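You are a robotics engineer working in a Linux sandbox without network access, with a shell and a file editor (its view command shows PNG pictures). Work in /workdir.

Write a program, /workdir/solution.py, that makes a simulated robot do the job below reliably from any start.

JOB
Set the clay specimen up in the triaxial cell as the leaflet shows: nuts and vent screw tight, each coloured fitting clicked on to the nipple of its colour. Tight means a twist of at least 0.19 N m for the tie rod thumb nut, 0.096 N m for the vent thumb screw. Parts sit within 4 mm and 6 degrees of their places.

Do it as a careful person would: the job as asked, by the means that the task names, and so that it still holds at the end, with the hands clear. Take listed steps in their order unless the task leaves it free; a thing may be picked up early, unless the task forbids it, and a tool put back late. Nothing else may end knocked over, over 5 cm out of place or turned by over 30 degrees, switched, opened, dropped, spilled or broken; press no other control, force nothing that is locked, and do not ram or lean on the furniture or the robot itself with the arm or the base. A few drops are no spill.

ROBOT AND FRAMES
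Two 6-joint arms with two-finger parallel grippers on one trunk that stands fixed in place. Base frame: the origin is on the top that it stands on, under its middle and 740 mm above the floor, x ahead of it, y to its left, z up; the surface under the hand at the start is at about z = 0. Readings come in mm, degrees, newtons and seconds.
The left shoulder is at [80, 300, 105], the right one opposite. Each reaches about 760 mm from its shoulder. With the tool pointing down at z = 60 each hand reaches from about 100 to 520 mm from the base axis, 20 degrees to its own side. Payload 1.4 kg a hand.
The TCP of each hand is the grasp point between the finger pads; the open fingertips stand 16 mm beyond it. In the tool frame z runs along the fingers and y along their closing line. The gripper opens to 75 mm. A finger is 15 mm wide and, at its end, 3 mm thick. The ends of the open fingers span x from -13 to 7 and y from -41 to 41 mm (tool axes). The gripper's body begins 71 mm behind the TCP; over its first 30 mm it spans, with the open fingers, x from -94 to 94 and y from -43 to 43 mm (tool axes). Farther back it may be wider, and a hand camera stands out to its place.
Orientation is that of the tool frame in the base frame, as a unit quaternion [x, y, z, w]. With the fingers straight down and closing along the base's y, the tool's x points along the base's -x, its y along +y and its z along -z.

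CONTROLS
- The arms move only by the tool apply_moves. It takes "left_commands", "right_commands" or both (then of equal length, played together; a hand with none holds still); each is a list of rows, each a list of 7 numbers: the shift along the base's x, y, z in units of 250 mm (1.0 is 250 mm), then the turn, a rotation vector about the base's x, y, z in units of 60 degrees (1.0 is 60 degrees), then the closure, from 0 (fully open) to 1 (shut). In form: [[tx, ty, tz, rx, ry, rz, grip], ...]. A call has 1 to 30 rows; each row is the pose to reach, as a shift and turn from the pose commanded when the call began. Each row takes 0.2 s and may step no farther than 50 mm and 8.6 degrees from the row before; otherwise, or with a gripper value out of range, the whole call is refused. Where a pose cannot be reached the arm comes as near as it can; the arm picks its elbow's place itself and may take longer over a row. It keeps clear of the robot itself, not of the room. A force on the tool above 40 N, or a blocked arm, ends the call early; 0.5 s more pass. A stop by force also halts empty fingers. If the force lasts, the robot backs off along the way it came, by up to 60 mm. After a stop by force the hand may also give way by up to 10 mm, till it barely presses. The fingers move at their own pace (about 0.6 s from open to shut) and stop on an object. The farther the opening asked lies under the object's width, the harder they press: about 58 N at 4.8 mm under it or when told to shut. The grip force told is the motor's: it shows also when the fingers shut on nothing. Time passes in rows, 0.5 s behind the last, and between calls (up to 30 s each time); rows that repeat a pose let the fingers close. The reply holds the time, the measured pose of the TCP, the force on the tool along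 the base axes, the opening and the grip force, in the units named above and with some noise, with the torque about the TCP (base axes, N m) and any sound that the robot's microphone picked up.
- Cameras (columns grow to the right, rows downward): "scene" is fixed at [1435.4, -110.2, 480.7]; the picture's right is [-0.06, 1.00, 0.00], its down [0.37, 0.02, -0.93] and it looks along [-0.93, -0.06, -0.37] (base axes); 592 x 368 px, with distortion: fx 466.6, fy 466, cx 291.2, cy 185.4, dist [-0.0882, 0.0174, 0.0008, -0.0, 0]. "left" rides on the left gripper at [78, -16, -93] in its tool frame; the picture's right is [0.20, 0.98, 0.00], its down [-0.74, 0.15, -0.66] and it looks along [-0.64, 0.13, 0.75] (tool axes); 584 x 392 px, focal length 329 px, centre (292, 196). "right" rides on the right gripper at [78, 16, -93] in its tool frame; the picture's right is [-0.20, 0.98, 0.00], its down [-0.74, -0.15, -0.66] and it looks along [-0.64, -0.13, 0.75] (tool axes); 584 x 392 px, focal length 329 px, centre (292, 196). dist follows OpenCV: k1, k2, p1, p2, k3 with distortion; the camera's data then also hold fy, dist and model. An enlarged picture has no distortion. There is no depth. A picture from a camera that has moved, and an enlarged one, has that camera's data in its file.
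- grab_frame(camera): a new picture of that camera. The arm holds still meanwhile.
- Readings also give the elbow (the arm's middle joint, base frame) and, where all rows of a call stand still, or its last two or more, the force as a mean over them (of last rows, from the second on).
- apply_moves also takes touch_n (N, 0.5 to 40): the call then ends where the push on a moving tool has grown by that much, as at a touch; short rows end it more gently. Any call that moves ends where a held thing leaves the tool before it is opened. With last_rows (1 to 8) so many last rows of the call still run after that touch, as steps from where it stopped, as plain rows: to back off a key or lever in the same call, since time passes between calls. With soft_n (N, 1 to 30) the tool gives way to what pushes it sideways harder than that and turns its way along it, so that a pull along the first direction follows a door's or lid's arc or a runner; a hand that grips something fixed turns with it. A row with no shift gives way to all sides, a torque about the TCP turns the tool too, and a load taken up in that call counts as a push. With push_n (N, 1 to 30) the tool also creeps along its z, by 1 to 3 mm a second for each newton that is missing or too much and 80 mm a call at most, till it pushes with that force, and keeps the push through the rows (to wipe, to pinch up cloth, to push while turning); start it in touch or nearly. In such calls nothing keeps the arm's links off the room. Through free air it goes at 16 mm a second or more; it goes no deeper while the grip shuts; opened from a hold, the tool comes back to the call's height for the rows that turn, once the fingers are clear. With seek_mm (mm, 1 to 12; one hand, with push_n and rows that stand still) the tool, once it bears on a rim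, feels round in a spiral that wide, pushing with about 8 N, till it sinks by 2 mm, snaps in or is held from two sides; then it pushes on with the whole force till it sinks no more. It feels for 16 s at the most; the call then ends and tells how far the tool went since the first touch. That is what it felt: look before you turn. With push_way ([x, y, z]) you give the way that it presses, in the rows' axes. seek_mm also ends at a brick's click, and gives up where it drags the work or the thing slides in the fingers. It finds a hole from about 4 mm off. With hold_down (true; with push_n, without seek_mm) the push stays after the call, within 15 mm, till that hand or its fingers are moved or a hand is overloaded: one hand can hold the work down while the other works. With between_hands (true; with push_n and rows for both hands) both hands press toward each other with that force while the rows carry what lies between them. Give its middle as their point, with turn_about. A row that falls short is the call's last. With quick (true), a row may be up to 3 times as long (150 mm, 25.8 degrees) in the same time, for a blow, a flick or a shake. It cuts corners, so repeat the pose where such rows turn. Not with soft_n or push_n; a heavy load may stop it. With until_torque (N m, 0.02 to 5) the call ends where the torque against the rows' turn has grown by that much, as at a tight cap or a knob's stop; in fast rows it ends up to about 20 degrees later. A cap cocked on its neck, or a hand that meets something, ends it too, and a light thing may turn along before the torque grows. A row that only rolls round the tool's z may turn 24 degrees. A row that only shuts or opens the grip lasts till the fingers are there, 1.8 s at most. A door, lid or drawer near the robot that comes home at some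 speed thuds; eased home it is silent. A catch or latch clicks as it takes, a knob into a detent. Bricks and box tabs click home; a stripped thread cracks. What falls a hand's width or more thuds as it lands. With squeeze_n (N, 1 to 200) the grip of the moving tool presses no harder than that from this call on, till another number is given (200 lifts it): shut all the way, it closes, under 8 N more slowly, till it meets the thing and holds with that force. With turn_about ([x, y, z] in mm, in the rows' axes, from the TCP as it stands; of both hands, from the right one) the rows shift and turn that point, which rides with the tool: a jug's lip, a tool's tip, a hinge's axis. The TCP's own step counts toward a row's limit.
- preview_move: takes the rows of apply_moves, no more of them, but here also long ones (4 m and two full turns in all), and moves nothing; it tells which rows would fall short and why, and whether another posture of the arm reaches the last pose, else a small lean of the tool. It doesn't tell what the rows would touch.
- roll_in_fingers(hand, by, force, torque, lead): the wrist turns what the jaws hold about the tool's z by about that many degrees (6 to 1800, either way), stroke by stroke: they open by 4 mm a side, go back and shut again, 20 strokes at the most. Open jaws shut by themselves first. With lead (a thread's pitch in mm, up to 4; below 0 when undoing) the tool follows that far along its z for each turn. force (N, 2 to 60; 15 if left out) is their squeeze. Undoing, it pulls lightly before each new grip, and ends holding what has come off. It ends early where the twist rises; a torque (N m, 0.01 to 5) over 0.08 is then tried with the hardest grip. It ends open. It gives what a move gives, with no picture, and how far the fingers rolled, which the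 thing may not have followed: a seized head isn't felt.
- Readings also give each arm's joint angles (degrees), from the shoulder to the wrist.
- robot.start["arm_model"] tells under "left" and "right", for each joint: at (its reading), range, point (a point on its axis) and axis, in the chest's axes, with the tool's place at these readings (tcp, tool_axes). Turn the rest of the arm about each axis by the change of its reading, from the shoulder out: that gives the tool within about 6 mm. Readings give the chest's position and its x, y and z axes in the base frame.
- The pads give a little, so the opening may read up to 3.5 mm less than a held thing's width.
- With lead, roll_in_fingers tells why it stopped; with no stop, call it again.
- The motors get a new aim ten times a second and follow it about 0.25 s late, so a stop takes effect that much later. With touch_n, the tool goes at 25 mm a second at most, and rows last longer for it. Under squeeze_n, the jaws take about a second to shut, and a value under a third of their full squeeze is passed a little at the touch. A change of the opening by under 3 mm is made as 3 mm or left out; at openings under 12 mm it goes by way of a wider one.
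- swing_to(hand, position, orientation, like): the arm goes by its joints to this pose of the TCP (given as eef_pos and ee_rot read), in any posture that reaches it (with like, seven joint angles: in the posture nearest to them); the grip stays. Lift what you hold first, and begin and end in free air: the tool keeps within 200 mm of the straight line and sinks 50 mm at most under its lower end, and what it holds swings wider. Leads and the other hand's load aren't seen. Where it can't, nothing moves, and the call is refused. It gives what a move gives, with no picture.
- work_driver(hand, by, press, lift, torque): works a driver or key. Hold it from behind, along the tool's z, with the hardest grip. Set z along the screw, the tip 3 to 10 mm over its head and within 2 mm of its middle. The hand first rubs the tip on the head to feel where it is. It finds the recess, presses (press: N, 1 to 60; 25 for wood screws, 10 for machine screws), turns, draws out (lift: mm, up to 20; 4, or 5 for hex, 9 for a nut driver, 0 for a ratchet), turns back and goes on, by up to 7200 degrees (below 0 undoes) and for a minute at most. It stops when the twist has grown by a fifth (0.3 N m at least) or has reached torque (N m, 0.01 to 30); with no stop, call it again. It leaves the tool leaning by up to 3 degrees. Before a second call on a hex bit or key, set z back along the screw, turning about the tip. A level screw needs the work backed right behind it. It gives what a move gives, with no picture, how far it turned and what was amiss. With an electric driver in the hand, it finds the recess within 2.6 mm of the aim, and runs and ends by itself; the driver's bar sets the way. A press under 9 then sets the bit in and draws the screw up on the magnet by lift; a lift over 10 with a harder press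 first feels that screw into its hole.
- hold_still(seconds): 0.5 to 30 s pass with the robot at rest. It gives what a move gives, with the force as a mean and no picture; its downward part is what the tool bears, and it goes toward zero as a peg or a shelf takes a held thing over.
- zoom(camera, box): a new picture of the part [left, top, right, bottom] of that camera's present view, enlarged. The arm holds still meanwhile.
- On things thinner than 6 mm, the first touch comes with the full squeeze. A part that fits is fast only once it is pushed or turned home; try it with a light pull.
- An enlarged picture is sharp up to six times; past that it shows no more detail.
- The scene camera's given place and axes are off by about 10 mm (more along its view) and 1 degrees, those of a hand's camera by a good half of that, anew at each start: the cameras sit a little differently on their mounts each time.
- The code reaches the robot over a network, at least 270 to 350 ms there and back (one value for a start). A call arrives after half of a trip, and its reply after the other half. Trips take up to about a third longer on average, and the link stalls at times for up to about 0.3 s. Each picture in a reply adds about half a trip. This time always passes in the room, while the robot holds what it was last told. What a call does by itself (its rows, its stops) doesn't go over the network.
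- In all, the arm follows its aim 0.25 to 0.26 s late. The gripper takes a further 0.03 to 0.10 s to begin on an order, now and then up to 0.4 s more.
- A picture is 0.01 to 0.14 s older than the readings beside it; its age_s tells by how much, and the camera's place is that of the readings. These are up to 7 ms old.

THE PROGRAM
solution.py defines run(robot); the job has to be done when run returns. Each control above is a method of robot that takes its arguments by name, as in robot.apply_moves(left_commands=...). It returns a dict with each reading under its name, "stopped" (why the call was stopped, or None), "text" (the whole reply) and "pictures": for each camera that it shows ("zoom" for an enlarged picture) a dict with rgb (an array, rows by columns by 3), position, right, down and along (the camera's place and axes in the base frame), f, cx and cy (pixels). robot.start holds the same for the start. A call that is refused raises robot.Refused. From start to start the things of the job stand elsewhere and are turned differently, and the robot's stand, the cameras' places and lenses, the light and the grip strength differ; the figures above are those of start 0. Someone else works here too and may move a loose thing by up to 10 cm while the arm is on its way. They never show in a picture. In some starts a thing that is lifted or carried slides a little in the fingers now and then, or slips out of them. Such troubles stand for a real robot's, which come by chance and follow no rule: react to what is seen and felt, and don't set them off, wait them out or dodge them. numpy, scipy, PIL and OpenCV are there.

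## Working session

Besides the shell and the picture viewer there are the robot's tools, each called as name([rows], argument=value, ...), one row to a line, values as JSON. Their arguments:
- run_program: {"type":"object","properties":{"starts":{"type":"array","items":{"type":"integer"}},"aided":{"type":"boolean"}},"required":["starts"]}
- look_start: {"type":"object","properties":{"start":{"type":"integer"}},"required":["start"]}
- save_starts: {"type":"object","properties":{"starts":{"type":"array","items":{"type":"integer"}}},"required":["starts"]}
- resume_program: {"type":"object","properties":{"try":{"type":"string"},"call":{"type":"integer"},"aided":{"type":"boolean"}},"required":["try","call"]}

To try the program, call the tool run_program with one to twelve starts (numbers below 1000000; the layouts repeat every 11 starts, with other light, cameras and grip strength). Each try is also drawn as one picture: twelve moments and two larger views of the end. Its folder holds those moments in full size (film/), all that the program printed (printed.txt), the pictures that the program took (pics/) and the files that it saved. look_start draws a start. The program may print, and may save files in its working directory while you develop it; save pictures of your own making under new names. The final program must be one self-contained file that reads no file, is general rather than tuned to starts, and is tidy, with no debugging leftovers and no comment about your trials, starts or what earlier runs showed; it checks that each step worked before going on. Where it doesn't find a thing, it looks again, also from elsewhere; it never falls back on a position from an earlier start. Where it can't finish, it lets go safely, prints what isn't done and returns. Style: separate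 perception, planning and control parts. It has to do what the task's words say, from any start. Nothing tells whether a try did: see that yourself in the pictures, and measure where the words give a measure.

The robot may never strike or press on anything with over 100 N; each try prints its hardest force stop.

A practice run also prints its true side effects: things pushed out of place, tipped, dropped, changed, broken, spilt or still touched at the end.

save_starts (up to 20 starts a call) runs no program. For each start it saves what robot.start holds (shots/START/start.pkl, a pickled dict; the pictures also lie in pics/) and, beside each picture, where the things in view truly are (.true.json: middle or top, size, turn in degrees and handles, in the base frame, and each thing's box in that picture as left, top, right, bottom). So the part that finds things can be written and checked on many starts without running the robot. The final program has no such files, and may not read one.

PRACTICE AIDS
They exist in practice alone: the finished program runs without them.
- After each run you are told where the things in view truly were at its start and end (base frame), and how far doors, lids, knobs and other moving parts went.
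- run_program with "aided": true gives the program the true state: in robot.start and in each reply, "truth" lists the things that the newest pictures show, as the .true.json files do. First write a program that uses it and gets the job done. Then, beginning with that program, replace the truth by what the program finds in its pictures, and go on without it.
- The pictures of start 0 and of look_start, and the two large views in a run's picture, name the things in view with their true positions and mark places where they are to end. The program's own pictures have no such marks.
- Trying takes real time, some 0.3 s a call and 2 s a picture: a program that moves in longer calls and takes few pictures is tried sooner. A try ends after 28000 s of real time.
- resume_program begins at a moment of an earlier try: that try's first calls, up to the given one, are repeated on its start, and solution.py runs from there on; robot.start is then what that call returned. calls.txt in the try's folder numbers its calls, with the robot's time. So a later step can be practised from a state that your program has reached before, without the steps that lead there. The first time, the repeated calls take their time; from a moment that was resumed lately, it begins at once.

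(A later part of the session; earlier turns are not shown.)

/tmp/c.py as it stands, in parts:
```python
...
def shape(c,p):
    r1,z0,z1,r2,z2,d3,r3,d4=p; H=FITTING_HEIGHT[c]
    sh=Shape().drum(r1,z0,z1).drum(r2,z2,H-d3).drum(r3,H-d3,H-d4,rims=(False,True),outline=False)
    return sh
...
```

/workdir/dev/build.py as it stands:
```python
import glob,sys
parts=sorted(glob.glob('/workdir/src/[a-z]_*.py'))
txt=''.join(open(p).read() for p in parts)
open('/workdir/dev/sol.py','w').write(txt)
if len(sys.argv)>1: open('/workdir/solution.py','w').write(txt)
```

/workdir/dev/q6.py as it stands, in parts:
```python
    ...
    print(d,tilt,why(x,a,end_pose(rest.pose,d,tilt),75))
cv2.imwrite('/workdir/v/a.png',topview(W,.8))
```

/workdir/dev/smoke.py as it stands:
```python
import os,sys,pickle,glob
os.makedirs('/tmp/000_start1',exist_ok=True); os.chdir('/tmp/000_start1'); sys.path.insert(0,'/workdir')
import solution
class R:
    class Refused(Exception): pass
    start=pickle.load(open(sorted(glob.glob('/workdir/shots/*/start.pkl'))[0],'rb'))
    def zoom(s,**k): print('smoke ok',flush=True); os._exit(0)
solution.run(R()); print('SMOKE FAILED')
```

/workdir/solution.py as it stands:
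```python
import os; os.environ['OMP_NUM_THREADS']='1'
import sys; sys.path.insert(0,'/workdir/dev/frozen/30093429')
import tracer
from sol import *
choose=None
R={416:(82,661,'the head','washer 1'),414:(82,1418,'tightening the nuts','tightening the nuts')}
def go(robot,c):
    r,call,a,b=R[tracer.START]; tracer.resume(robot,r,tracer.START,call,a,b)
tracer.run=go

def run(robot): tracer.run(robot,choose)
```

```bash
cd /workdir; grep -E '!!!|## |TIGHT|out of reach' logs/084_start414/log.txt | cut -c1-200; grep -n 'FEEL' -B3 -A2 logs/082_start4{13,15,16,21}/log.txt | cut -c1-330 | head -60
```

```text
## tighten_nuts() try0 t0 c0 real0
  TIGHT 462.0269865981178
  TIGHT 387.1822684557684
  TIGHT 441.31579265879134
  TIGHT 1.3559765011523837
  TIGHT 51.349421756137644
  TIGHT 22.040775066108836
  TIGHT 1.1418878182424237
  TIGHT 12.097731621272487
  TIGHT 2.7632065922432503
## end t2528 c172 real537 cpu26
logs/082_start413/log.txt-31-  at l[ 497.5 -118.8   80.9] miss[-2.2 -0.7 -3. ] c68 w20.0 
logs/082_start413/log.txt-32-  in_hand#4 c69  [] 0s grasp[ 0.3 -0.2 -0.2][0.4 0.5 0. ]
logs/082_start413/log.txt-33-  look#5 c75 True [0.8] 1s hand[ 0.1 -0.7  1. ][-0.5 -0.2  0. ] grasp[-0.3  0.3  0. ][0.2 0.1 0. ]
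logs/082_start413/log.txt:34:  FEEL True miss[ 0.1 -0.6 -9.6] after -2.8,0.1,-7.6 -2.1,0.2,-5.1 -0.7,-0.1,-3.1 0.3,-0.8,-0.5 0.2,-0.7,0.4 -0.8,0.2,-0.3 -0.0,-0.4,3.2 1.1,-0.7,4.2 0.7,-0.3,3.2 0.9,-0.3,2.9 0.4,0.2,3.3 0.5,1.2,2.5 0.4,1.0,3.6 0.4,0.5,3.5 0.4,0.4,4.5 0.9,-0.2,4.7
logs/082_start413/log.txt-35-  insert 
logs/082_start413/log.txt-36-  descend 0.2,-0.4,0.2
--
logs/082_start413/log.txt-40-  at l[ 498.7 -117.6   81.3] miss[-0.5  0.3 -2.6] c92 w20.0 
logs/082_start413/log.txt-41-  in_hand#6 c93  [] 0s grasp[ 0.3 -0.2 -0. ][ 0.  -0.2 -0. ]
logs/082_start413/log.txt-42-  look#7 c99 True [0.77] 1s hand[ 0.5 -0.1  0.6][-0.5 -0.1  0.2] grasp[-0.4  0.3  0.1][ 0.2 -0.3  0. ]
logs/082_start413/log.txt:43:  FEEL True miss[  0.1  -0.6 -10. ] after -0.7,0.5,-0.5 -0.7,0.7,0.8 -0.7,0.7,0.7 1.0,0.4,3.4 1.5,-0.5,3.3 0.7,-1.4,2.5 0.4,-1.1,2.2 -0.2,-0.4,0.2 -0.4,-0.2,-1.3 -0.7,0.1,-2.0 -0.0,-0.2,-0.9 -0.0,-0.2,0.0 0.6,-0.9,1.0 1.0,-1.4,1.7 1.2,-1.2,3.8 1.7,-2.0,5.0
logs/082_start413/log.txt-44-  insert 
logs/082_start413/log.txt-45-  descend 0.3,0.1,-1.0
--
logs/082_start413/log.txt-260-  look#69 c716 True [0.97] 1s hand[-4.4 -0.5  1.1][-0.5  0.9 -0. ] grasp[1.  1.6 1. ][ 0.8 -1.1 -0.5]
logs/082_start413/log.txt-261-  settle 1.4 -2.4,1.7,2.6 -0.9,0.6,0.8
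logs/082_start413/log.txt-262-  look#70 c746 True [0.8] 2s hand[ 4.7  1.4 -0.5][ 0.8 -0.4  0.3] grasp[-0.6  1.3  1.4][0.4 0.8 0.8]
logs/082_start413/log.txt:263:  FEEL True miss[-0.   2.  -4.2] after -0.2,0.6,-1.9 -0.9,-0.2,-1.8 -0.3,0.0,-1.5 0.7,-0.5,-0.3 1.1,-1.1,-0.3 0.0,-2.0,-1.5 1.1,-0.5,0.3 0.1,-0.2,0.2 -0.6,-0.8,-0.0 -0.9,-0.3,0.6 -0.8,0.2,0.1 0.3,1.1,0.5 -0.2,0.6,-0.1 -0.4,0.3,-0.5 -0.7,-0.0,0.4 -0.9,-0.2,-0.5 0.3,0.2,0.7 0.7,0.5,0.6 1.2,0.9,-0.0 0.
logs/082_start413/log.txt-264-  insert 
logs/082_start413/log.txt-265-  press 6 miss[-0.1  4.8  1.9] F[-0.2  1.2  5.5] tilt59/59 
--
logs/082_start413/log.txt-274-  look#72 c775 True [0.97] 1s hand[-2.5 -0.1 -0.2][ 0.1  0.4 -0. ] grasp[ 3.9 -0.9  0.2][-0.3 -2.2 -0.3]
logs/082_start413/log.txt-275-  settle 0.7 0.6,-0.7,3.1 1.5,-1.5,2.6 -0.4,-0.3,0.5
logs/082_start413/log.txt-276-  look#73 c806 True [0.78] 1s hand[3.5 0.4 0.7][0.3 0.1 0.3] grasp[ 1.3  2.3 -0.3][0.9 0.1 2.3]
logs/082_start413/log.txt:277:  FEEL False miss[-0.7  0.7  1.1] after -0.4,-0.5,-0.6 -0.1,-0.3,-0.6 -0.8,-0.7,0.4 -0.8,-0.7,-0.2 -0.0,-0.1,-0.6 0.2,-0.4,-1.4 -0.3,-0.8,0.4 -0.1,-0.3,0.2 -0.2,-0.3,0.0 1.0,0.3,1.8 0.3,-0.5,-0.4 0.7,0.3,0.3 0.3,-0.5,0.1 0.0,-0.8,-0.2 0.4,-0.9,0.8 -0.6,0.5,0.2 -0.3,0.3,-0.9 0.3,0.9,-0.7 0.8,1.1,-0.2
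logs/082_start413/log.txt-278-  look#74 c832 True [0.79] 2s hand[-0.4  0.2 -0. ][-0.  -0.1 -0.1] grasp[-0.9 -2.6  0.2][-1.2  0.2 -1. ]
logs/082_start413/log.txt-279-  insert 0.1,-0.9,0.4 -0.1,-0.6,2.3 0.1,0.4,2.5 -1.0,1.9,0.3 -0.8,1.4,-0.0 -0.5,1.2,-0.6 0.9,-0.3,-0.1 1.0,-0.6,1.0 0.4,-0.2,1.1 0.4,-0.3,2.0 0.1,-0.5,1.3 0.1,-0.5,1.9 0.2,-0.2,2.6 0.9,0.3,2.9 1.9,0.9,2.8 2.6,1.2,2.9
--
logs/082_start413/log.txt-584-  place_hand#161 c1569  [0.93] 0s hand[-0.2  0.6  0. ][0.1 0.2 0.2]
logs/082_start413/log.txt-585-  in_hand#162 c1570  [] 0s grasp[1.1 0.5 0.2][ 0.9 -2.   0. ]
logs/082_start413/log.txt-586-  look#163 c1577 True [0.92] 2s hand[-0.1  0.2 -0. ][0.  0.2 0.1] grasp[-0.1  0.  -0.2][0.  0.6 0. ]
logs/082_start413/log.txt:587:  FEEL False miss[-5.  -0.5 -2. ] after -1.8,-0.4,3.2 -1.2,-0.1,2.9 -1.2,0.0,0.9 -0.3,-0.0,-2.5 -0.3,-0.1,-1.6 1.2,0.6,-0.2 0.7,0.1,-1.4 -1.1,-0.7,-0.5 -1.0,-0.7,0.4 -0.1,-0.3,1.7 0.6,0.1,2.8 1.1,0.2,3.5 -0.4,-0.4,-0.0 -0.3,-0.4,0.9 -0.4,-0.4,2.4 -0.2,-0.4,3.9
logs/082_start413/log.txt-588-  insert 
logs/082_start413/log.txt-589-  descend -0.8,-0.7,-0.2
--
logs/082_start415/log.txt-270-  look#72 c727 True [0.94] 1s hand[-3.8 -3.4 -2. ][ 0.2 -0.   0. ] grasp[ 5.5 -0.4  0.8][-0.9 -1.8  1. ]
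logs/082_start415/log.txt-271-  settle 2.0 1.2,-1.1,4.7 0.6,-0.6,1.9
logs/082_start415/log.txt-272-  look#73 c757 True [0.74] 2s hand[3.5 3.6 1.2][-0.2  0.   0.4] grasp[ 1.1  4.1 -0.3][1.1 0.4 0.8]
logs/082_start415/log.txt:273:  FEEL False miss[-5.2  1.2  0.1] after -0.9,-1.1,-4.8 -0.6,-0.1,-0.7 -0.5,0.2,0.3 -0.6,-0.0,-0.3 -0.5,-0.0,0.2 -0.5,-0.0,0.0 0.9,-0.3,0.1 0.3,-0.6,-0.6 -0.1,-0.7,0.6 0.1,0.6,0.6 -0.5,0.2,-0.9 -0.8,0.0,0.7 0.0,0.3,-0.5 -0.2,0.0,-0.3 0.3,0.0,-0.2 0.5,-0.4,-0.7 0.3,-0.5,-0.4 0.0,-0.8,0.3 0.0,-1.1,0.2 
logs/082_start415/log.txt-274-  look#74 c783 True [0.69] 2s hand[ 0.2 -0.5 -0.2][-0.  -0.3 -0.1] grasp[1.1 0.2 1. ][ 0.1 -0.7 -0.1]
logs/082_start415/log.txt:275:  FEEL True miss[ 0.7 -0.3 -4.4] after -0.7,-0.6,-1.4 0.5,0.7,2.5 0.0,0.4,1.6 -0.3,-1.0,2.6 -0.1,-0.9,3.1 0.9,-0.5,2.0 0.7,-0.6,2.3 0.5,-0.7,1.1 -0.2,2.2,-0.9 -0.3,2.1,0.1 0.8,0.9,0.8 0.9,0.9,1.8 2.6,2.0,2.6 2.8,2.0,3.6 3.3,2.3,4.9 4.1,2.4,5.5
logs/082_start415/log.txt-276-  insert 
logs/082_start415/log.txt-277-  press 6 miss[2.8 0.8 3.2] F[0.7 2.  4.7] tilt58/57 
--
logs/082_start415/log.txt-286-  look#76 c813 True [0.93] 1s hand[-4.1 -2.7 -1.5][ 1.   0.5 -0. ] grasp[ 3.8  1.3 -1.1][ 0.9 -1.9 -0.5]
logs/082_start415/log.txt-287-  settle 0.3 2.4,-0.7,3.4 1.3,-1.6,3.0 1.6,-0.8,2.2 -0.1,-0.3,0.2
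logs/082_start415/log.txt-288-  look#77 c845 True [0.74] 2s hand[3.4 2.8 0.6][-0.8 -0.6  0.4] grasp[-0.   5.9 -0. ][2.  0.8 0.7]
logs/082_start415/log.txt:289:  FEEL False miss[-2.7  1.2  0.7] after -0.6,0.5,-4.3 -0.7,0.3,-2.0 -1.1,-0.2,-0.4 -1.2,-0.2,-1.2 -0.9,-0.1,-0.6 0.7,0.8,-0.3 -0.6,-0.1,0.3 0.3,-0.3,-0.3 0.1,-0.5,-0.1 -0.1,-0.6,0.3 0.5,-0.0,0.1 0.3,0.0,0.4 0.2,-0.2,0.1 0.1,0.3,0.1 -0.2,0.0,0.1 -0.4,-0.0,-0.4 -0.5,-0.2,-0.6 0.3,0.1,-0.1 0.1,0.2,0.3 
logs/082_start415/log.txt-290-  look#78 c871 True [0.73] 2s hand[ 0.2 -0.4 -0.3][ 0. -0. -0.] grasp[-1.  -1.2  0. ][-0.5  0.3 -0.1]
logs/082_start415/log.txt:291:  FEEL False miss[-3.3 -0.7  0.3] after 0.2,-1.1,-0.5 -0.4,-0.3,2.0 -0.6,1.0,1.2 -0.9,-0.0,1.6 -0.3,0.6,1.1 -0.4,1.0,-0.2 -1.1,0.1,-0.7 -1.1,0.1,0.3 1.2,0.3,0.7 1.5,0.3,1.3 0.5,0.4,1.0 0.8,0.4,0.9 1.3,0.4,2.0 1.6,0.8,2.8 2.6,1.7,4.1 3.4,1.5,4.9
logs/082_start415/log.txt-292-  look#79 c897 True [0.73] 2s hand[-0.6 -0.2  0.1][-0.1 -0.   0.1] grasp[ 1.  -0.5 -0.2][-0.3 -0.6 -0. ]
logs/082_start415/log.txt:293:  FEEL True miss[-3.1  0.5 -5. ] after -0.4,-1.5,-1.0 1.0,0.1,3.4 0.6,0.6,1.6 -2.0,1.6,2.3 -1.6,1.3,1.8 0.3,1.9,3.1 -0.3,1.6,0.2 0.1,-0.1,0.2 0.1,-0.2,1.2 -0.2,-0.3,1.1 -0.3,-0.4,1.2 -0.4,-0.5,2.2 0.2,-0.2,1.7 0.0,-0.3,2.7 2.9,1.5,3.9 4.3,2.5,3.2
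logs/082_start415/log.txt-294-  insert 
logs/082_start415/log.txt-295-  press 6 miss[0.4 2.2 2.8] F[1.6 1.2 3.7] tilt55/55 
--
logs/082_start416/log.txt-216-  look#55 c567 True [0.93] 1s hand[-6.4 -2.5 -0.1][-0.4 -0.3  0. ] grasp[0.8 1.3 2.7][ 0.2 -0.2 -0.5]
logs/082_start416/log.txt-217-  settle 1.0 -3.3,-1.3,2.3 -1.6,-0.8,1.1 -0.7,-0.1,0.7
logs/082_start416/log.txt-218-  look#56 c598 True [0.65] 2s hand[7.2 2.9 1. ][0.4 0.8 0.6] grasp[-1.7  1.7 -1. ][ 0.8 -0.6  1.7]
logs/082_start416/log.txt:219:  FEEL False miss[-11.7  -0.7  -4.5] after 0.9,-0.1,-5.6 0.6,-0.2,-1.4 -0.2,-0.6,-1.4 0.2,-0.1,-0.2 0.8,0.5,1.0 -0.4,-0.2,-1.0 -0.5,-0.2,0.9 0.1,-0.0,0.9 -0.0,0.2,0.4 0.3,0.3,-0.5 -0.3,-0.2,-0.1 -0.2,-1.2,0.1 -0.1,-1.0,0.5 0.3,-0.4,0.2 0.7,-0.1,0.3 -0.9,-0.7,0.9 -0.0,-0.1,0.7 0.3,0.3,-0.2 0.2,0.2,-1
logs/082_start416/log.txt-220-  look#57 c624 True [0.92] 2s hand[-0.9  0.5  0.2][ 0.1 -0.  -0. ] grasp[ 9.1 -1.5 -0.4][-0.  -4.3 -1.3]
```

```bash
cd /workdir && export OMP_NUM_THREADS=1 && python3 dev/build.py x && python3 dev/smoke.py; cp solution.py dev/real_085.py; wc -l solution.py; head -30 solution.py; awk 'length>120' solution.py | wc -l; free -m | head -2
```

```text
smoke ok
3274 solution.py
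"""Sets a clay specimen up in a triaxial cell with a two-armed robot."""
from contextlib import suppress
from functools import cached_property
from heapq import heappop, heappush
from typing import NamedTuple

import cv2
import numpy as np
from scipy.spatial import ConvexHull
from scipy.spatial.transform import Rotation

# =====================================================================================
# Geometry (millimetres; angles in radians unless a name or comment says degrees)
# =====================================================================================
DEG = np.pi / 180
UP = np.array([0.0, 0.0, 1.0])


def rot_x(a):
    c, s = np.cos(a), np.sin(a)
    return np.array([[1, 0, 0], [0, c, -s], [0, s, c]])


def rot_y(a):
    c, s = np.cos(a), np.sin(a)
    return np.array([[c, 0, s], [0, 1, 0], [-s, 0, c]])


def rot_z(a):
    c, s = np.cos(a), np.sin(a)
0
               total        used        free      shared  buff/cache   available
Mem:            3984         458        3286          13         536        3526
```

run_program(starts=[424,425,426,427,428,429,430])

```text
start 424: the program ran to its end; ended at 2386 s after 1413 calls; force stops 0; side effects: none; picture: runs/085_start424/film.png
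truly, at the start (base frame, mm): triaxial cell base middle [417.0, -126.0, 99.0], turned 128.0 degrees; porous disc middle [762.0, -222.0, 20.0], turned 134.0 degrees; porous disc middle [713.0, -172.0, 20.0], turned 134.0 degrees; triaxial specimen middle [569.0, -25.0, 38.0], turned 160.0 degrees; loading pad middle [664.0, -122.0, 24.0], turned 134.0 degrees; cell chamber middle [468.0, -301.0, 71.0], turned 130.0 degrees; cell head middle [667.0, -357.0, 18.0], turned 128.0 degrees; tie rod washer middle [275.0, -2.0, 19.0], turned 143.0 degrees; tie rod washer middle [227.0, 34.0, 19.0], turned 143.0 degrees; loading ram middle [87.0, 52.0, 53.0], turned 143.0 degrees; tie rod thumb nut middle [233.0, -58.0, 16.0], turned 143.0 degrees; tie rod thumb nut middle [185.0, -22.0, 16.0], turned 143.0 degrees; tie rod thumb nut middle [137.0, 14.0, 16.0], turned 143.0 degrees; vent thumb screw middle [129.0, 108.0, 35.0], turned 143.0 degrees; cell line coupler middle [273.0, 183.0, 17.0], turned 134.0 degrees; back line coupler middle [400.0, 112.0, 17.0], turned 136.0 degrees
truly, at the end (base frame, mm): triaxial cell base middle [417.0, -126.0, 99.0], turned 128.0 degrees; porous disc middle [396.0, -143.0, 126.0], turned 119.0 degrees; porous disc middle [396.0, -143.0, 42.0], turned 113.0 degrees; triaxial specimen middle [396.0, -143.0, 84.0], turned 144.0 degrees; loading pad middle [395.0, -144.0, 138.0], turned 62.0 degrees; cell chamber middle [395.0, -143.0, 93.0], turned 134.0 degrees; cell head middle [395.0, -143.0, 181.0], turned 128.0 degrees; tie rod washer middle [349.0, -178.0, 178.0], turned 116.0 degrees; tie rod washer middle [449.0, -165.0, 178.0], turned 102.0 degrees; tie rod washer middle [387.0, -86.0, 178.0], turned 94.0 degrees; loading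 ram middle [395.0, -143.0, 191.0], turned 77.0 degrees; tie rod thumb nut middle [350.0, -178.0, 188.0], turned 110.0 degrees; tie rod thumb nut middle [449.0, -165.0, 188.0], turned 91.0 degrees; tie rod thumb nut middle [388.0, -85.0, 188.0], turned 28.0 degrees; vent thumb screw middle [421.0, -123.0, 192.0], turned 38.0 degrees; cell line coupler middle [508.0, -121.0, 44.0], turned 92.0 degrees

start 425: the program ran to its end; ended at 2442 s after 1387 calls; force stops 0; side effects: none; picture: runs/085_start425/film.png
truly, at the start (base frame, mm): triaxial cell base middle [396.0, -94.0, 99.0], turned 130.0 degrees; porous disc middle [800.0, -287.0, 20.0], turned 144.0 degrees; porous disc middle [743.0, -246.0, 20.0], turned 144.0 degrees; triaxial specimen middle [616.0, -8.0, 38.0], turned 105.0 degrees; loading pad middle [687.0, -205.0, 24.0], turned 144.0 degrees; cell chamber middle [530.0, -196.0, 71.0], turned 130.0 degrees; cell head middle [659.0, -379.0, 18.0], turned 158.0 degrees; tie rod washer middle [303.0, 90.0, 19.0], turned 143.0 degrees; tie rod washer middle [255.0, 127.0, 19.0], turned 143.0 degrees; loading ram middle [116.0, 144.0, 53.0], turned 143.0 degrees; tie rod thumb nut middle [261.0, 35.0, 16.0], turned 143.0 degrees; tie rod thumb nut middle [213.0, 71.0, 16.0], turned 143.0 degrees; tie rod thumb nut middle [165.0, 107.0, 16.0], turned 143.0 degrees; vent thumb screw middle [158.0, 200.0, 35.0], turned 143.0 degrees; cell line coupler middle [378.0, 212.0, 17.0], turned 168.0 degrees; back line coupler middle [458.0, 135.0, 17.0], turned 129.0 degrees
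truly, at the end (base frame, mm): triaxial cell base middle [396.0, -94.0, 99.0], turned 130.0 degrees; porous disc middle [374.0, -112.0, 126.0], turned 131.0 degrees; porous disc middle [374.0, -113.0, 42.0], turned 131.0 degrees; triaxial specimen middle [375.0, -113.0, 84.0], turned 78.0 degrees; loading pad middle [375.0, -113.0, 138.0], turned 143.0 degrees; cell chamber middle [375.0, -112.0, 93.0], turned 98.0 degrees; cell head middle [374.0, -112.0, 181.0], turned 129.0 degrees; tie rod washer middle [429.0, -132.0, 178.0], turned 111.0 degrees; tie rod washer middle [330.0, -149.0, 178.0], turned 97.0 degrees; tie rod washer middle [365.0, -55.0, 178.0], turned 104.0 degrees; loading ram middle [374.0, -112.0, 191.0], turned 89.0 degrees; tie rod thumb nut middle [429.0, -132.0, 188.0], turned 98.0 degrees; tie rod thumb nut middle [330.0, -149.0, 188.0], turned 92.0 degrees; tie rod thumb nut middle [365.0, -55.0, 188.0], turned 44.0 degrees; vent thumb screw middle [400.0, -91.0, 192.0], turned 50.0 degrees; cell line coupler middle [487.0, -87.0, 44.0], turned 145.0 degrees

start 426: the program ran to its end; ended at 2443 s after 1434 calls; force stops 0; side effects: none; picture: runs/085_start426/film.png
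truly, at the start (base frame, mm): triaxial cell base middle [474.0, -62.0, 99.0], turned 146.0 degrees; porous disc middle [753.0, -283.0, 20.0], turned 108.0 degrees; porous disc middle [732.0, -216.0, 20.0], turned 108.0 degrees; triaxial specimen middle [621.0, -118.0, 38.0], turned 127.0 degrees; loading pad middle [710.0, -150.0, 24.0], turned 108.0 degrees; cell chamber middle [551.0, -231.0, 71.0], turned 127.0 degrees; cell head middle [614.0, -384.0, 18.0], turned 127.0 degrees; tie rod washer middle [215.0, 142.0, 19.0], turned 121.0 degrees; loading ram middle [124.0, 159.0, 53.0], turned 121.0 degrees; tie rod thumb nut middle [217.0, 3.0, 16.0], turned 121.0 degrees; tie rod thumb nut middle [186.0, 54.0, 16.0], turned 121.0 degrees; tie rod thumb nut middle [155.0, 106.0, 16.0], turned 121.0 degrees; vent thumb screw middle [184.0, 195.0, 35.0], turned 121.0 degrees; cell line coupler middle [431.0, 169.0, 17.0], turned 155.0 degrees; back line coupler middle [408.0, 122.0, 17.0], turned 147.0 degrees; pore pressure sensor middle [345.0, 168.0, 25.0], turned 110.0 degrees
truly, at the end (base frame, mm): triaxial cell base middle [473.0, -62.0, 99.0], turned 146.0 degrees; porous disc middle [458.0, -86.0, 126.0], turned 92.0 degrees; porous disc middle [459.0, -85.0, 42.0], turned 85.0 degrees; triaxial specimen middle [459.0, -85.0, 84.0], turned 94.0 degrees; loading pad middle [459.0, -85.0, 138.0], turned 123.0 degrees; cell chamber middle [457.0, -86.0, 93.0], turned 144.0 degrees; cell head middle [458.0, -86.0, 181.0], turned 146.0 degrees; tie rod washer middle [432.0, -33.0, 178.0], turned 103.0 degrees; tie rod washer middle [515.0, -89.0, 178.0], turned 92.0 degrees; tie rod washer middle [425.0, -134.0, 178.0], turned 79.0 degrees; loading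 ram middle [458.0, -85.0, 191.0], turned 67.0 degrees; tie rod thumb nut middle [516.0, -89.0, 188.0], turned 69.0 degrees; tie rod thumb nut middle [432.0, -33.0, 188.0], turned 53.0 degrees; tie rod thumb nut middle [426.0, -133.0, 188.0], turned 51.0 degrees; vent thumb screw middle [476.0, -58.0, 192.0], turned 49.0 degrees; cell line coupler middle [558.0, -29.0, 44.0], turned 150.0 degrees

start 427: the program ran to its end; ended at 2464 s after 1417 calls; force stops 0; side effects: none; picture: runs/085_start427/film.png
truly, at the start (base frame, mm): triaxial cell base middle [413.0, -98.0, 99.0], turned 143.0 degrees; porous disc middle [802.0, -278.0, 20.0], turned 129.0 degrees; porous disc middle [758.0, -223.0, 20.0], turned 129.0 degrees; triaxial specimen middle [641.0, -69.0, 38.0], turned 147.0 degrees; loading pad middle [714.0, -169.0, 24.0], turned 129.0 degrees; cell chamber middle [509.0, -277.0, 71.0], turned 97.0 degrees; cell head middle [656.0, -381.0, 18.0], turned 139.0 degrees; loading ram middle [142.0, 152.0, 53.0], turned 116.0 degrees; tie rod thumb nut middle [224.0, -11.0, 16.0], turned 116.0 degrees; tie rod thumb nut middle [197.0, 43.0, 16.0], turned 116.0 degrees; tie rod thumb nut middle [170.0, 97.0, 16.0], turned 116.0 degrees; vent thumb screw middle [205.0, 183.0, 35.0], turned 116.0 degrees; cell line coupler middle [342.0, 178.0, 17.0], turned 156.0 degrees; back line coupler middle [411.0, 121.0, 17.0], turned 103.0 degrees; pore pressure sensor middle [455.0, 162.0, 25.0], turned 102.0 degrees; leaflet middle [485.0, -531.0, 133.0], turned 137.0 degrees
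truly, at the end (base frame, mm): triaxial cell base middle [413.0, -98.0, 99.0], turned 143.0 degrees; porous disc middle [398.0, -121.0, 126.0], turned 127.0 degrees; triaxial specimen middle [397.0, -121.0, 84.0], turned 110.0 degrees; loading pad middle [397.0, -121.0, 138.0], turned 136.0 degrees; cell chamber middle [397.0, -120.0, 93.0], turned 103.0 degrees; cell head middle [396.0, -121.0, 181.0], turned 143.0 degrees; tie rod washer middle [362.0, -167.0, 178.0], turned 92.0 degrees; tie rod washer middle [373.0, -68.0, 178.0], turned 99.0 degrees; tie rod washer middle [453.0, -127.0, 178.0], turned 74.0 degrees; loading ram middle [396.0, -121.0, 191.0], turned 69.0 degrees; tie rod thumb nut middle [362.0, -167.0, 188.0], turned 85.0 degrees; tie rod thumb nut middle [454.0, -127.0, 188.0], turned 70.0 degrees; tie rod thumb nut middle [373.0, -67.0, 188.0], turned 27.0 degrees; vent thumb screw middle [416.0, -94.0, 192.0], turned 45.0 degrees; cell line coupler middle [499.0, -69.0, 44.0], turned 145.0 degrees; back line coupler middle [457.0, -39.0, 44.0], turned 108.0 degrees

start 428: the program ran to its end; ended at 2559 s after 1513 calls; force stops 0; side effects: none; picture: runs/085_start428/film.png
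truly, at the start (base frame, mm): triaxial cell base middle [409.0, -94.0, 99.0], turned 145.0 degrees; porous disc middle [815.0, -264.0, 20.0], turned 128.0 degrees; porous disc middle [772.0, -209.0, 20.0], turned 128.0 degrees; triaxial specimen middle [648.0, -73.0, 38.0], turned 166.0 degrees; loading pad middle [729.0, -154.0, 24.0], turned 128.0 degrees; cell chamber middle [545.0, -268.0, 71.0], turned 119.0 degrees; cell head middle [668.0, -375.0, 18.0], turned 141.0 degrees; loading ram middle [123.0, 129.0, 53.0], turned 121.0 degrees; tie rod thumb nut middle [217.0, -26.0, 16.0], turned 121.0 degrees; tie rod thumb nut middle [186.0, 25.0, 16.0], turned 121.0 degrees; tie rod thumb nut middle [155.0, 76.0, 16.0], turned 121.0 degrees; vent thumb screw middle [183.0, 166.0, 35.0], turned 121.0 degrees; cell line coupler middle [400.0, 222.0, 17.0], turned 120.0 degrees; back line coupler middle [493.0, 89.0, 17.0], turned 119.0 degrees; pore pressure sensor middle [453.0, 174.0, 25.0], turned 161.0 degrees; leaflet middle [466.0, -519.0, 133.0], turned 124.0 degrees
truly, at the end (base frame, mm): triaxial cell base middle [408.0, -94.0, 99.0], turned 145.0 degrees; porous disc middle [393.0, -117.0, 126.0], turned 157.0 degrees; triaxial specimen middle [392.0, -116.0, 84.0], turned 124.0 degrees; loading pad middle [393.0, -118.0, 138.0], turned 162.0 degrees; cell chamber middle [392.0, -117.0, 93.0], turned 139.0 degrees; cell head middle [392.0, -117.0, 181.0], turned 145.0 degrees; tie rod washer middle [358.0, -164.0, 178.0], turned 96.0 degrees; tie rod washer middle [450.0, -122.0, 178.0], turned 89.0 degrees; tie rod washer middle [368.0, -64.0, 178.0], turned 91.0 degrees; loading ram middle [392.0, -117.0, 191.0], turned 66.0 degrees; tie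 rod thumb nut middle [359.0, -164.0, 188.0], turned 75.0 degrees; tie rod thumb nut middle [450.0, -122.0, 188.0], turned 67.0 degrees; tie rod thumb nut middle [368.0, -64.0, 188.0], turned 36.0 degrees; vent thumb screw middle [411.0, -90.0, 192.0], turned 48.0 degrees; cell line coupler middle [494.0, -64.0, 44.0], turned 89.0 degrees; back line coupler middle [452.0, -34.0, 44.0], turned 103.0 degrees

start 429: the program ran to its end; ended at 2558 s after 1497 calls; force stops 0; side effects: none; picture: runs/085_start429/film.png
truly, at the start (base frame, mm): triaxial cell base middle [466.0, -96.0, 99.0], turned 136.0 degrees; porous disc middle [789.0, -250.0, 20.0], turned 145.0 degrees; porous disc middle [732.0, -209.0, 20.0], turned 145.0 degrees; triaxial specimen middle [587.0, -209.0, 38.0], turned 117.0 degrees; loading pad middle [675.0, -169.0, 24.0], turned 145.0 degrees; cell chamber middle [508.0, -280.0, 71.0], turned 135.0 degrees; cell head middle [676.0, -386.0, 18.0], turned 129.0 degrees; tie rod washer middle [271.0, 20.0, 19.0], turned 146.0 degrees; loading ram middle [81.0, 65.0, 53.0], turned 146.0 degrees; tie rod thumb nut middle [232.0, -38.0, 16.0], turned 146.0 degrees; tie rod thumb nut middle [182.0, -4.0, 16.0], turned 146.0 degrees; tie rod thumb nut middle [133.0, 30.0, 16.0], turned 146.0 degrees; vent thumb screw middle [121.0, 123.0, 35.0], turned 146.0 degrees; cell line coupler middle [354.0, 198.0, 17.0], turned 131.0 degrees; back line coupler middle [445.0, 121.0, 17.0], turned 154.0 degrees; pore pressure sensor middle [304.0, 159.0, 25.0], turned 124.0 degrees
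truly, at the end (base frame, mm): triaxial cell base middle [466.0, -96.0, 99.0], turned 137.0 degrees; porous disc middle [448.0, -117.0, 126.0], turned 138.0 degrees; porous disc middle [447.0, -117.0, 42.0], turned 137.0 degrees; triaxial specimen middle [448.0, -116.0, 84.0], turned 92.0 degrees; loading pad middle [447.0, -117.0, 138.0], turned 137.0 degrees; cell chamber middle [446.0, -117.0, 93.0], turned 136.0 degrees; cell head middle [447.0, -117.0, 181.0], turned 136.0 degrees; tie rod washer middle [503.0, -130.0, 178.0], turned 109.0 degrees; tie rod washer middle [407.0, -158.0, 178.0], turned 103.0 degrees; tie rod washer middle [430.0, -60.0, 178.0], turned 113.0 degrees; loading ram middle [446.0, -117.0, 191.0], turned 74.0 degrees; tie rod thumb nut middle [503.0, -130.0, 188.0], turned 112.0 degrees; tie rod thumb nut middle [407.0, -158.0, 188.0], turned 96.0 degrees; tie rod thumb nut middle [431.0, -61.0, 188.0], turned 21.0 degrees; vent thumb screw middle [470.0, -93.0, 192.0], turned 44.0 degrees; cell line coupler middle [555.0, -78.0, 44.0], turned 136.0 degrees

start 430: the program ran to its end; ended at 2583 s after 1536 calls; force stops 0; side effects: none; picture: runs/085_start430/film.png
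truly, at the start (base frame, mm): triaxial cell base middle [415.0, -95.0, 99.0], turned 145.0 degrees; porous disc middle [787.0, -209.0, 20.0], turned 143.0 degrees; porous disc middle [731.0, -167.0, 20.0], turned 143.0 degrees; triaxial specimen middle [572.0, -151.0, 38.0], turned 125.0 degrees; loading pad middle [674.0, -125.0, 24.0], turned 143.0 degrees; cell chamber middle [501.0, -281.0, 71.0], turned 145.0 degrees; cell head middle [666.0, -387.0, 18.0], turned 167.0 degrees; loading ram middle [110.0, 66.0, 53.0], turned 153.0 degrees; tie rod thumb nut middle [272.0, -17.0, 16.0], turned 153.0 degrees; tie rod thumb nut middle [219.0, 10.0, 16.0], turned 153.0 degrees; tie rod thumb nut middle [165.0, 38.0, 16.0], turned 153.0 degrees; vent thumb screw middle [142.0, 128.0, 35.0], turned 153.0 degrees; cell line coupler middle [318.0, 226.0, 17.0], turned 124.0 degrees; back line coupler middle [432.0, 111.0, 17.0], turned 152.0 degrees; pore pressure sensor middle [330.0, 132.0, 25.0], turned 168.0 degrees; leaflet middle [441.0, -508.0, 133.0], turned 126.0 degrees
truly, at the end (base frame, mm): triaxial cell base middle [414.0, -95.0, 99.0], turned 145.0 degrees; porous disc middle [399.0, -117.0, 126.0], turned 133.0 degrees; porous disc middle [398.0, -117.0, 42.0], turned 133.0 degrees; triaxial specimen middle [400.0, -117.0, 84.0], turned 113.0 degrees; loading pad middle [398.0, -119.0, 138.0], turned 135.0 degrees; cell chamber middle [398.0, -117.0, 93.0], turned 168.0 degrees; cell head middle [397.0, -117.0, 181.0], turned 145.0 degrees; tie rod washer middle [365.0, -165.0, 178.0], turned 106.0 degrees; tie rod washer middle [456.0, -123.0, 178.0], turned 116.0 degrees; tie rod washer middle [374.0, -64.0, 178.0], turned 93.0 degrees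; loading ram middle [397.0, -118.0, 191.0], turned 99.0 degrees; tie rod thumb nut middle [364.0, -164.0, 188.0], turned 111.0 degrees; tie rod thumb nut middle [456.0, -123.0, 188.0], turned 114.0 degrees; tie rod thumb nut middle [374.0, -64.0, 188.0], turned 28.0 degrees; vent thumb screw middle [416.0, -91.0, 192.0], turned 89.0 degrees; cell line coupler middle [500.0, -64.0, 44.0], turned 87.0 degrees
```

```bash
cd /workdir; cmp solution.py dev/real_085.py && echo same; for s in 424 425 426 427 428 429 430; do echo "$s printed: $(cat runs/085_start$s/printed.txt 2>/dev/null | head -3)"; done; ls runs/085_start424 runs/085_start424/film; head -c 600 runs/085_start424/calls.txt
```

```text
same
424 printed: 
425 printed: 
426 printed: 
427 printed: 
428 printed: 
429 printed: 
430 printed: 
runs/085_start424:
calls.txt
film
film.png
pics
printed.txt
solution.py

runs/085_start424/film:
00_0s.png
01_63s.png
02_140s.png
03_222s.png
04_343s.png
05_531s.png
06_811s.png
07_998s.png
08_1230s.png
09_1520s.png
10_1980s.png
11_2386s.png
1 0.2 s zoom
2 0.7 s zoom
3 1.1 s zoom
4 1.6 s zoom
5 2.1 s zoom
6 2.6 s zoom
7 3.1 s zoom
8 3.5 s zoom
9 4.0 s zoom
10 4.5 s zoom
11 5.0 s zoom
12 5.5 s zoom
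13 22.6 s swing_to
14 25.5 s apply_moves
15 26.8 s hold_still
16 27.1 s grab_frame
17 30.9 s apply_moves
18 32.3 s hold_still
19 32.6 s grab_frame
20 37.1 s apply_moves
21 38.5 s hold_still
22 38.8 s grab_frame
23 41.1 s apply_moves
24 42.4 s hold_still
25 42.7 s grab_frame
26 44.4 s apply_moves
27 45.7 s hold_still
28 46.0 s grab_frame
29 47.8 s apply_moves
30 49.1 s hold_still
31 49.5 s grab_frame
32 57.5 s apply_moves
33 58.8 s swing_
```

View /workdir/runs/085_start427/film.png

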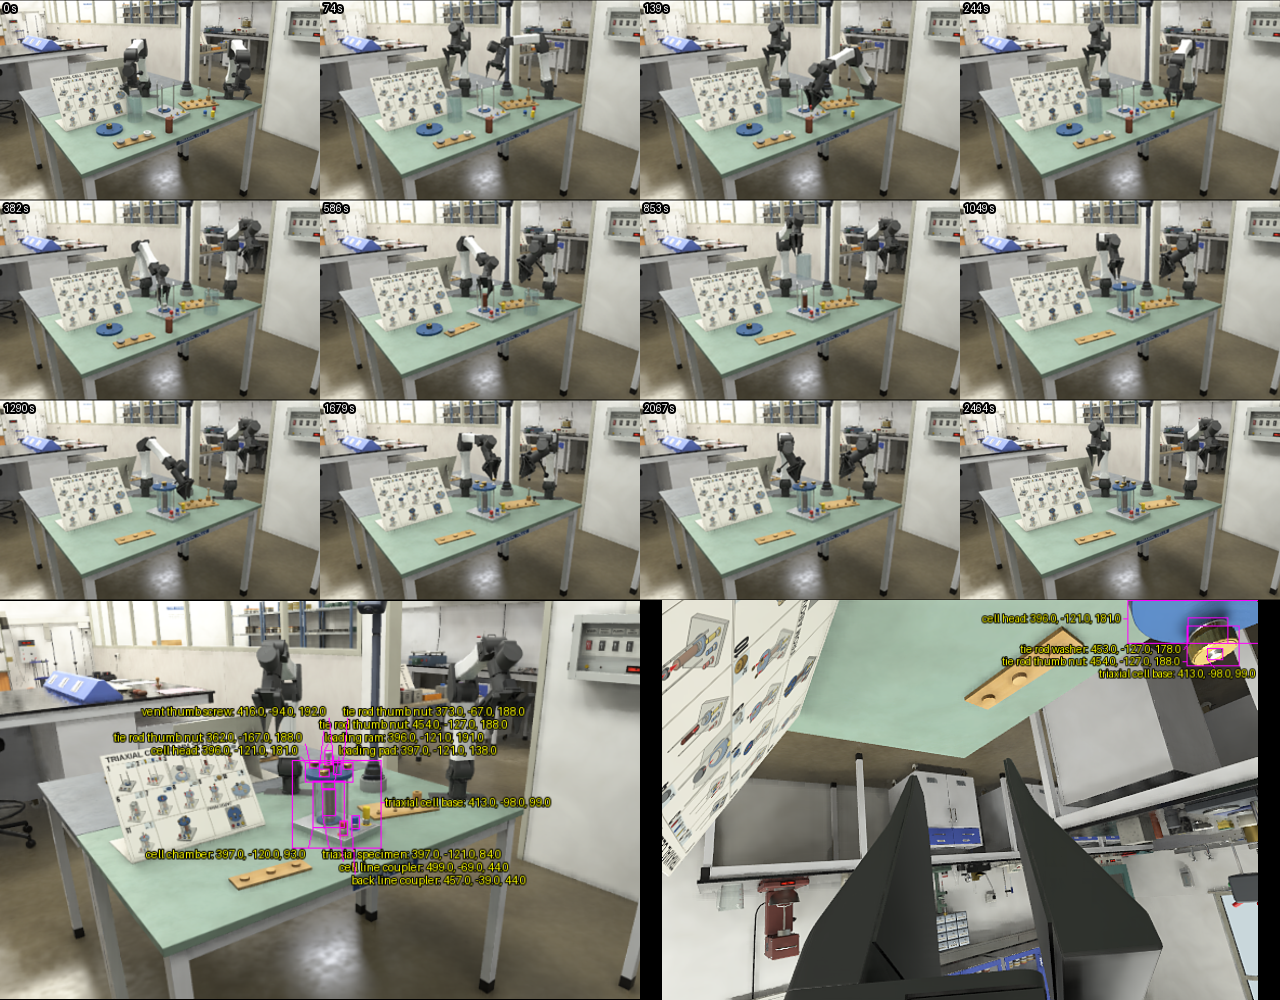

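```bash
cd /workdir && cat > dev/ends.py <<'EOF'
import sys,glob,cv2,numpy as np
ims=[]
for d in sys.argv[1:]:
    im=cv2.imread(sorted(glob.glob(f'/workdir/runs/{d}/film/*.png'))[-1]); H,W=im.shape[:2]
    b,g,r=[im[...,i].astype(int) for i in range(3)]
    m=((b>r+45)&(b>g+15)).astype(np.uint8); m[:int(H*.36)]=0; m[int(H*.62):]=0; m[:,:int(W*.4)]=0; m[:,int(W*.66):]=0
    ys,xs=np.nonzero(m); c=(float(np.median(xs))+0.012*W,float(np.median(ys))+0.075*H)
    p=cv2.resize(cv2.getRectSubPix(im,(int(W*.2),int(W*.2)),c),(400,400),interpolation=cv2.INTER_CUBIC)
    cv2.putText(p,d[-3:],(5,25),0,0.9,(0,0,255),2); ims.append(p)
while len(ims)%4: ims.append(ims[0]*0)
cv2.imwrite('/workdir/v/a.png',np.vstack([np.hstack(ims[i:i+4]) for i in range(0,len(ims),4)]))
print(W,H)
EOF
python3 dev/ends.py 085_start42{4,5,6,7,8,9} 085_start430; cp v/a.png v/ends085.png
```

```text
640 400
```

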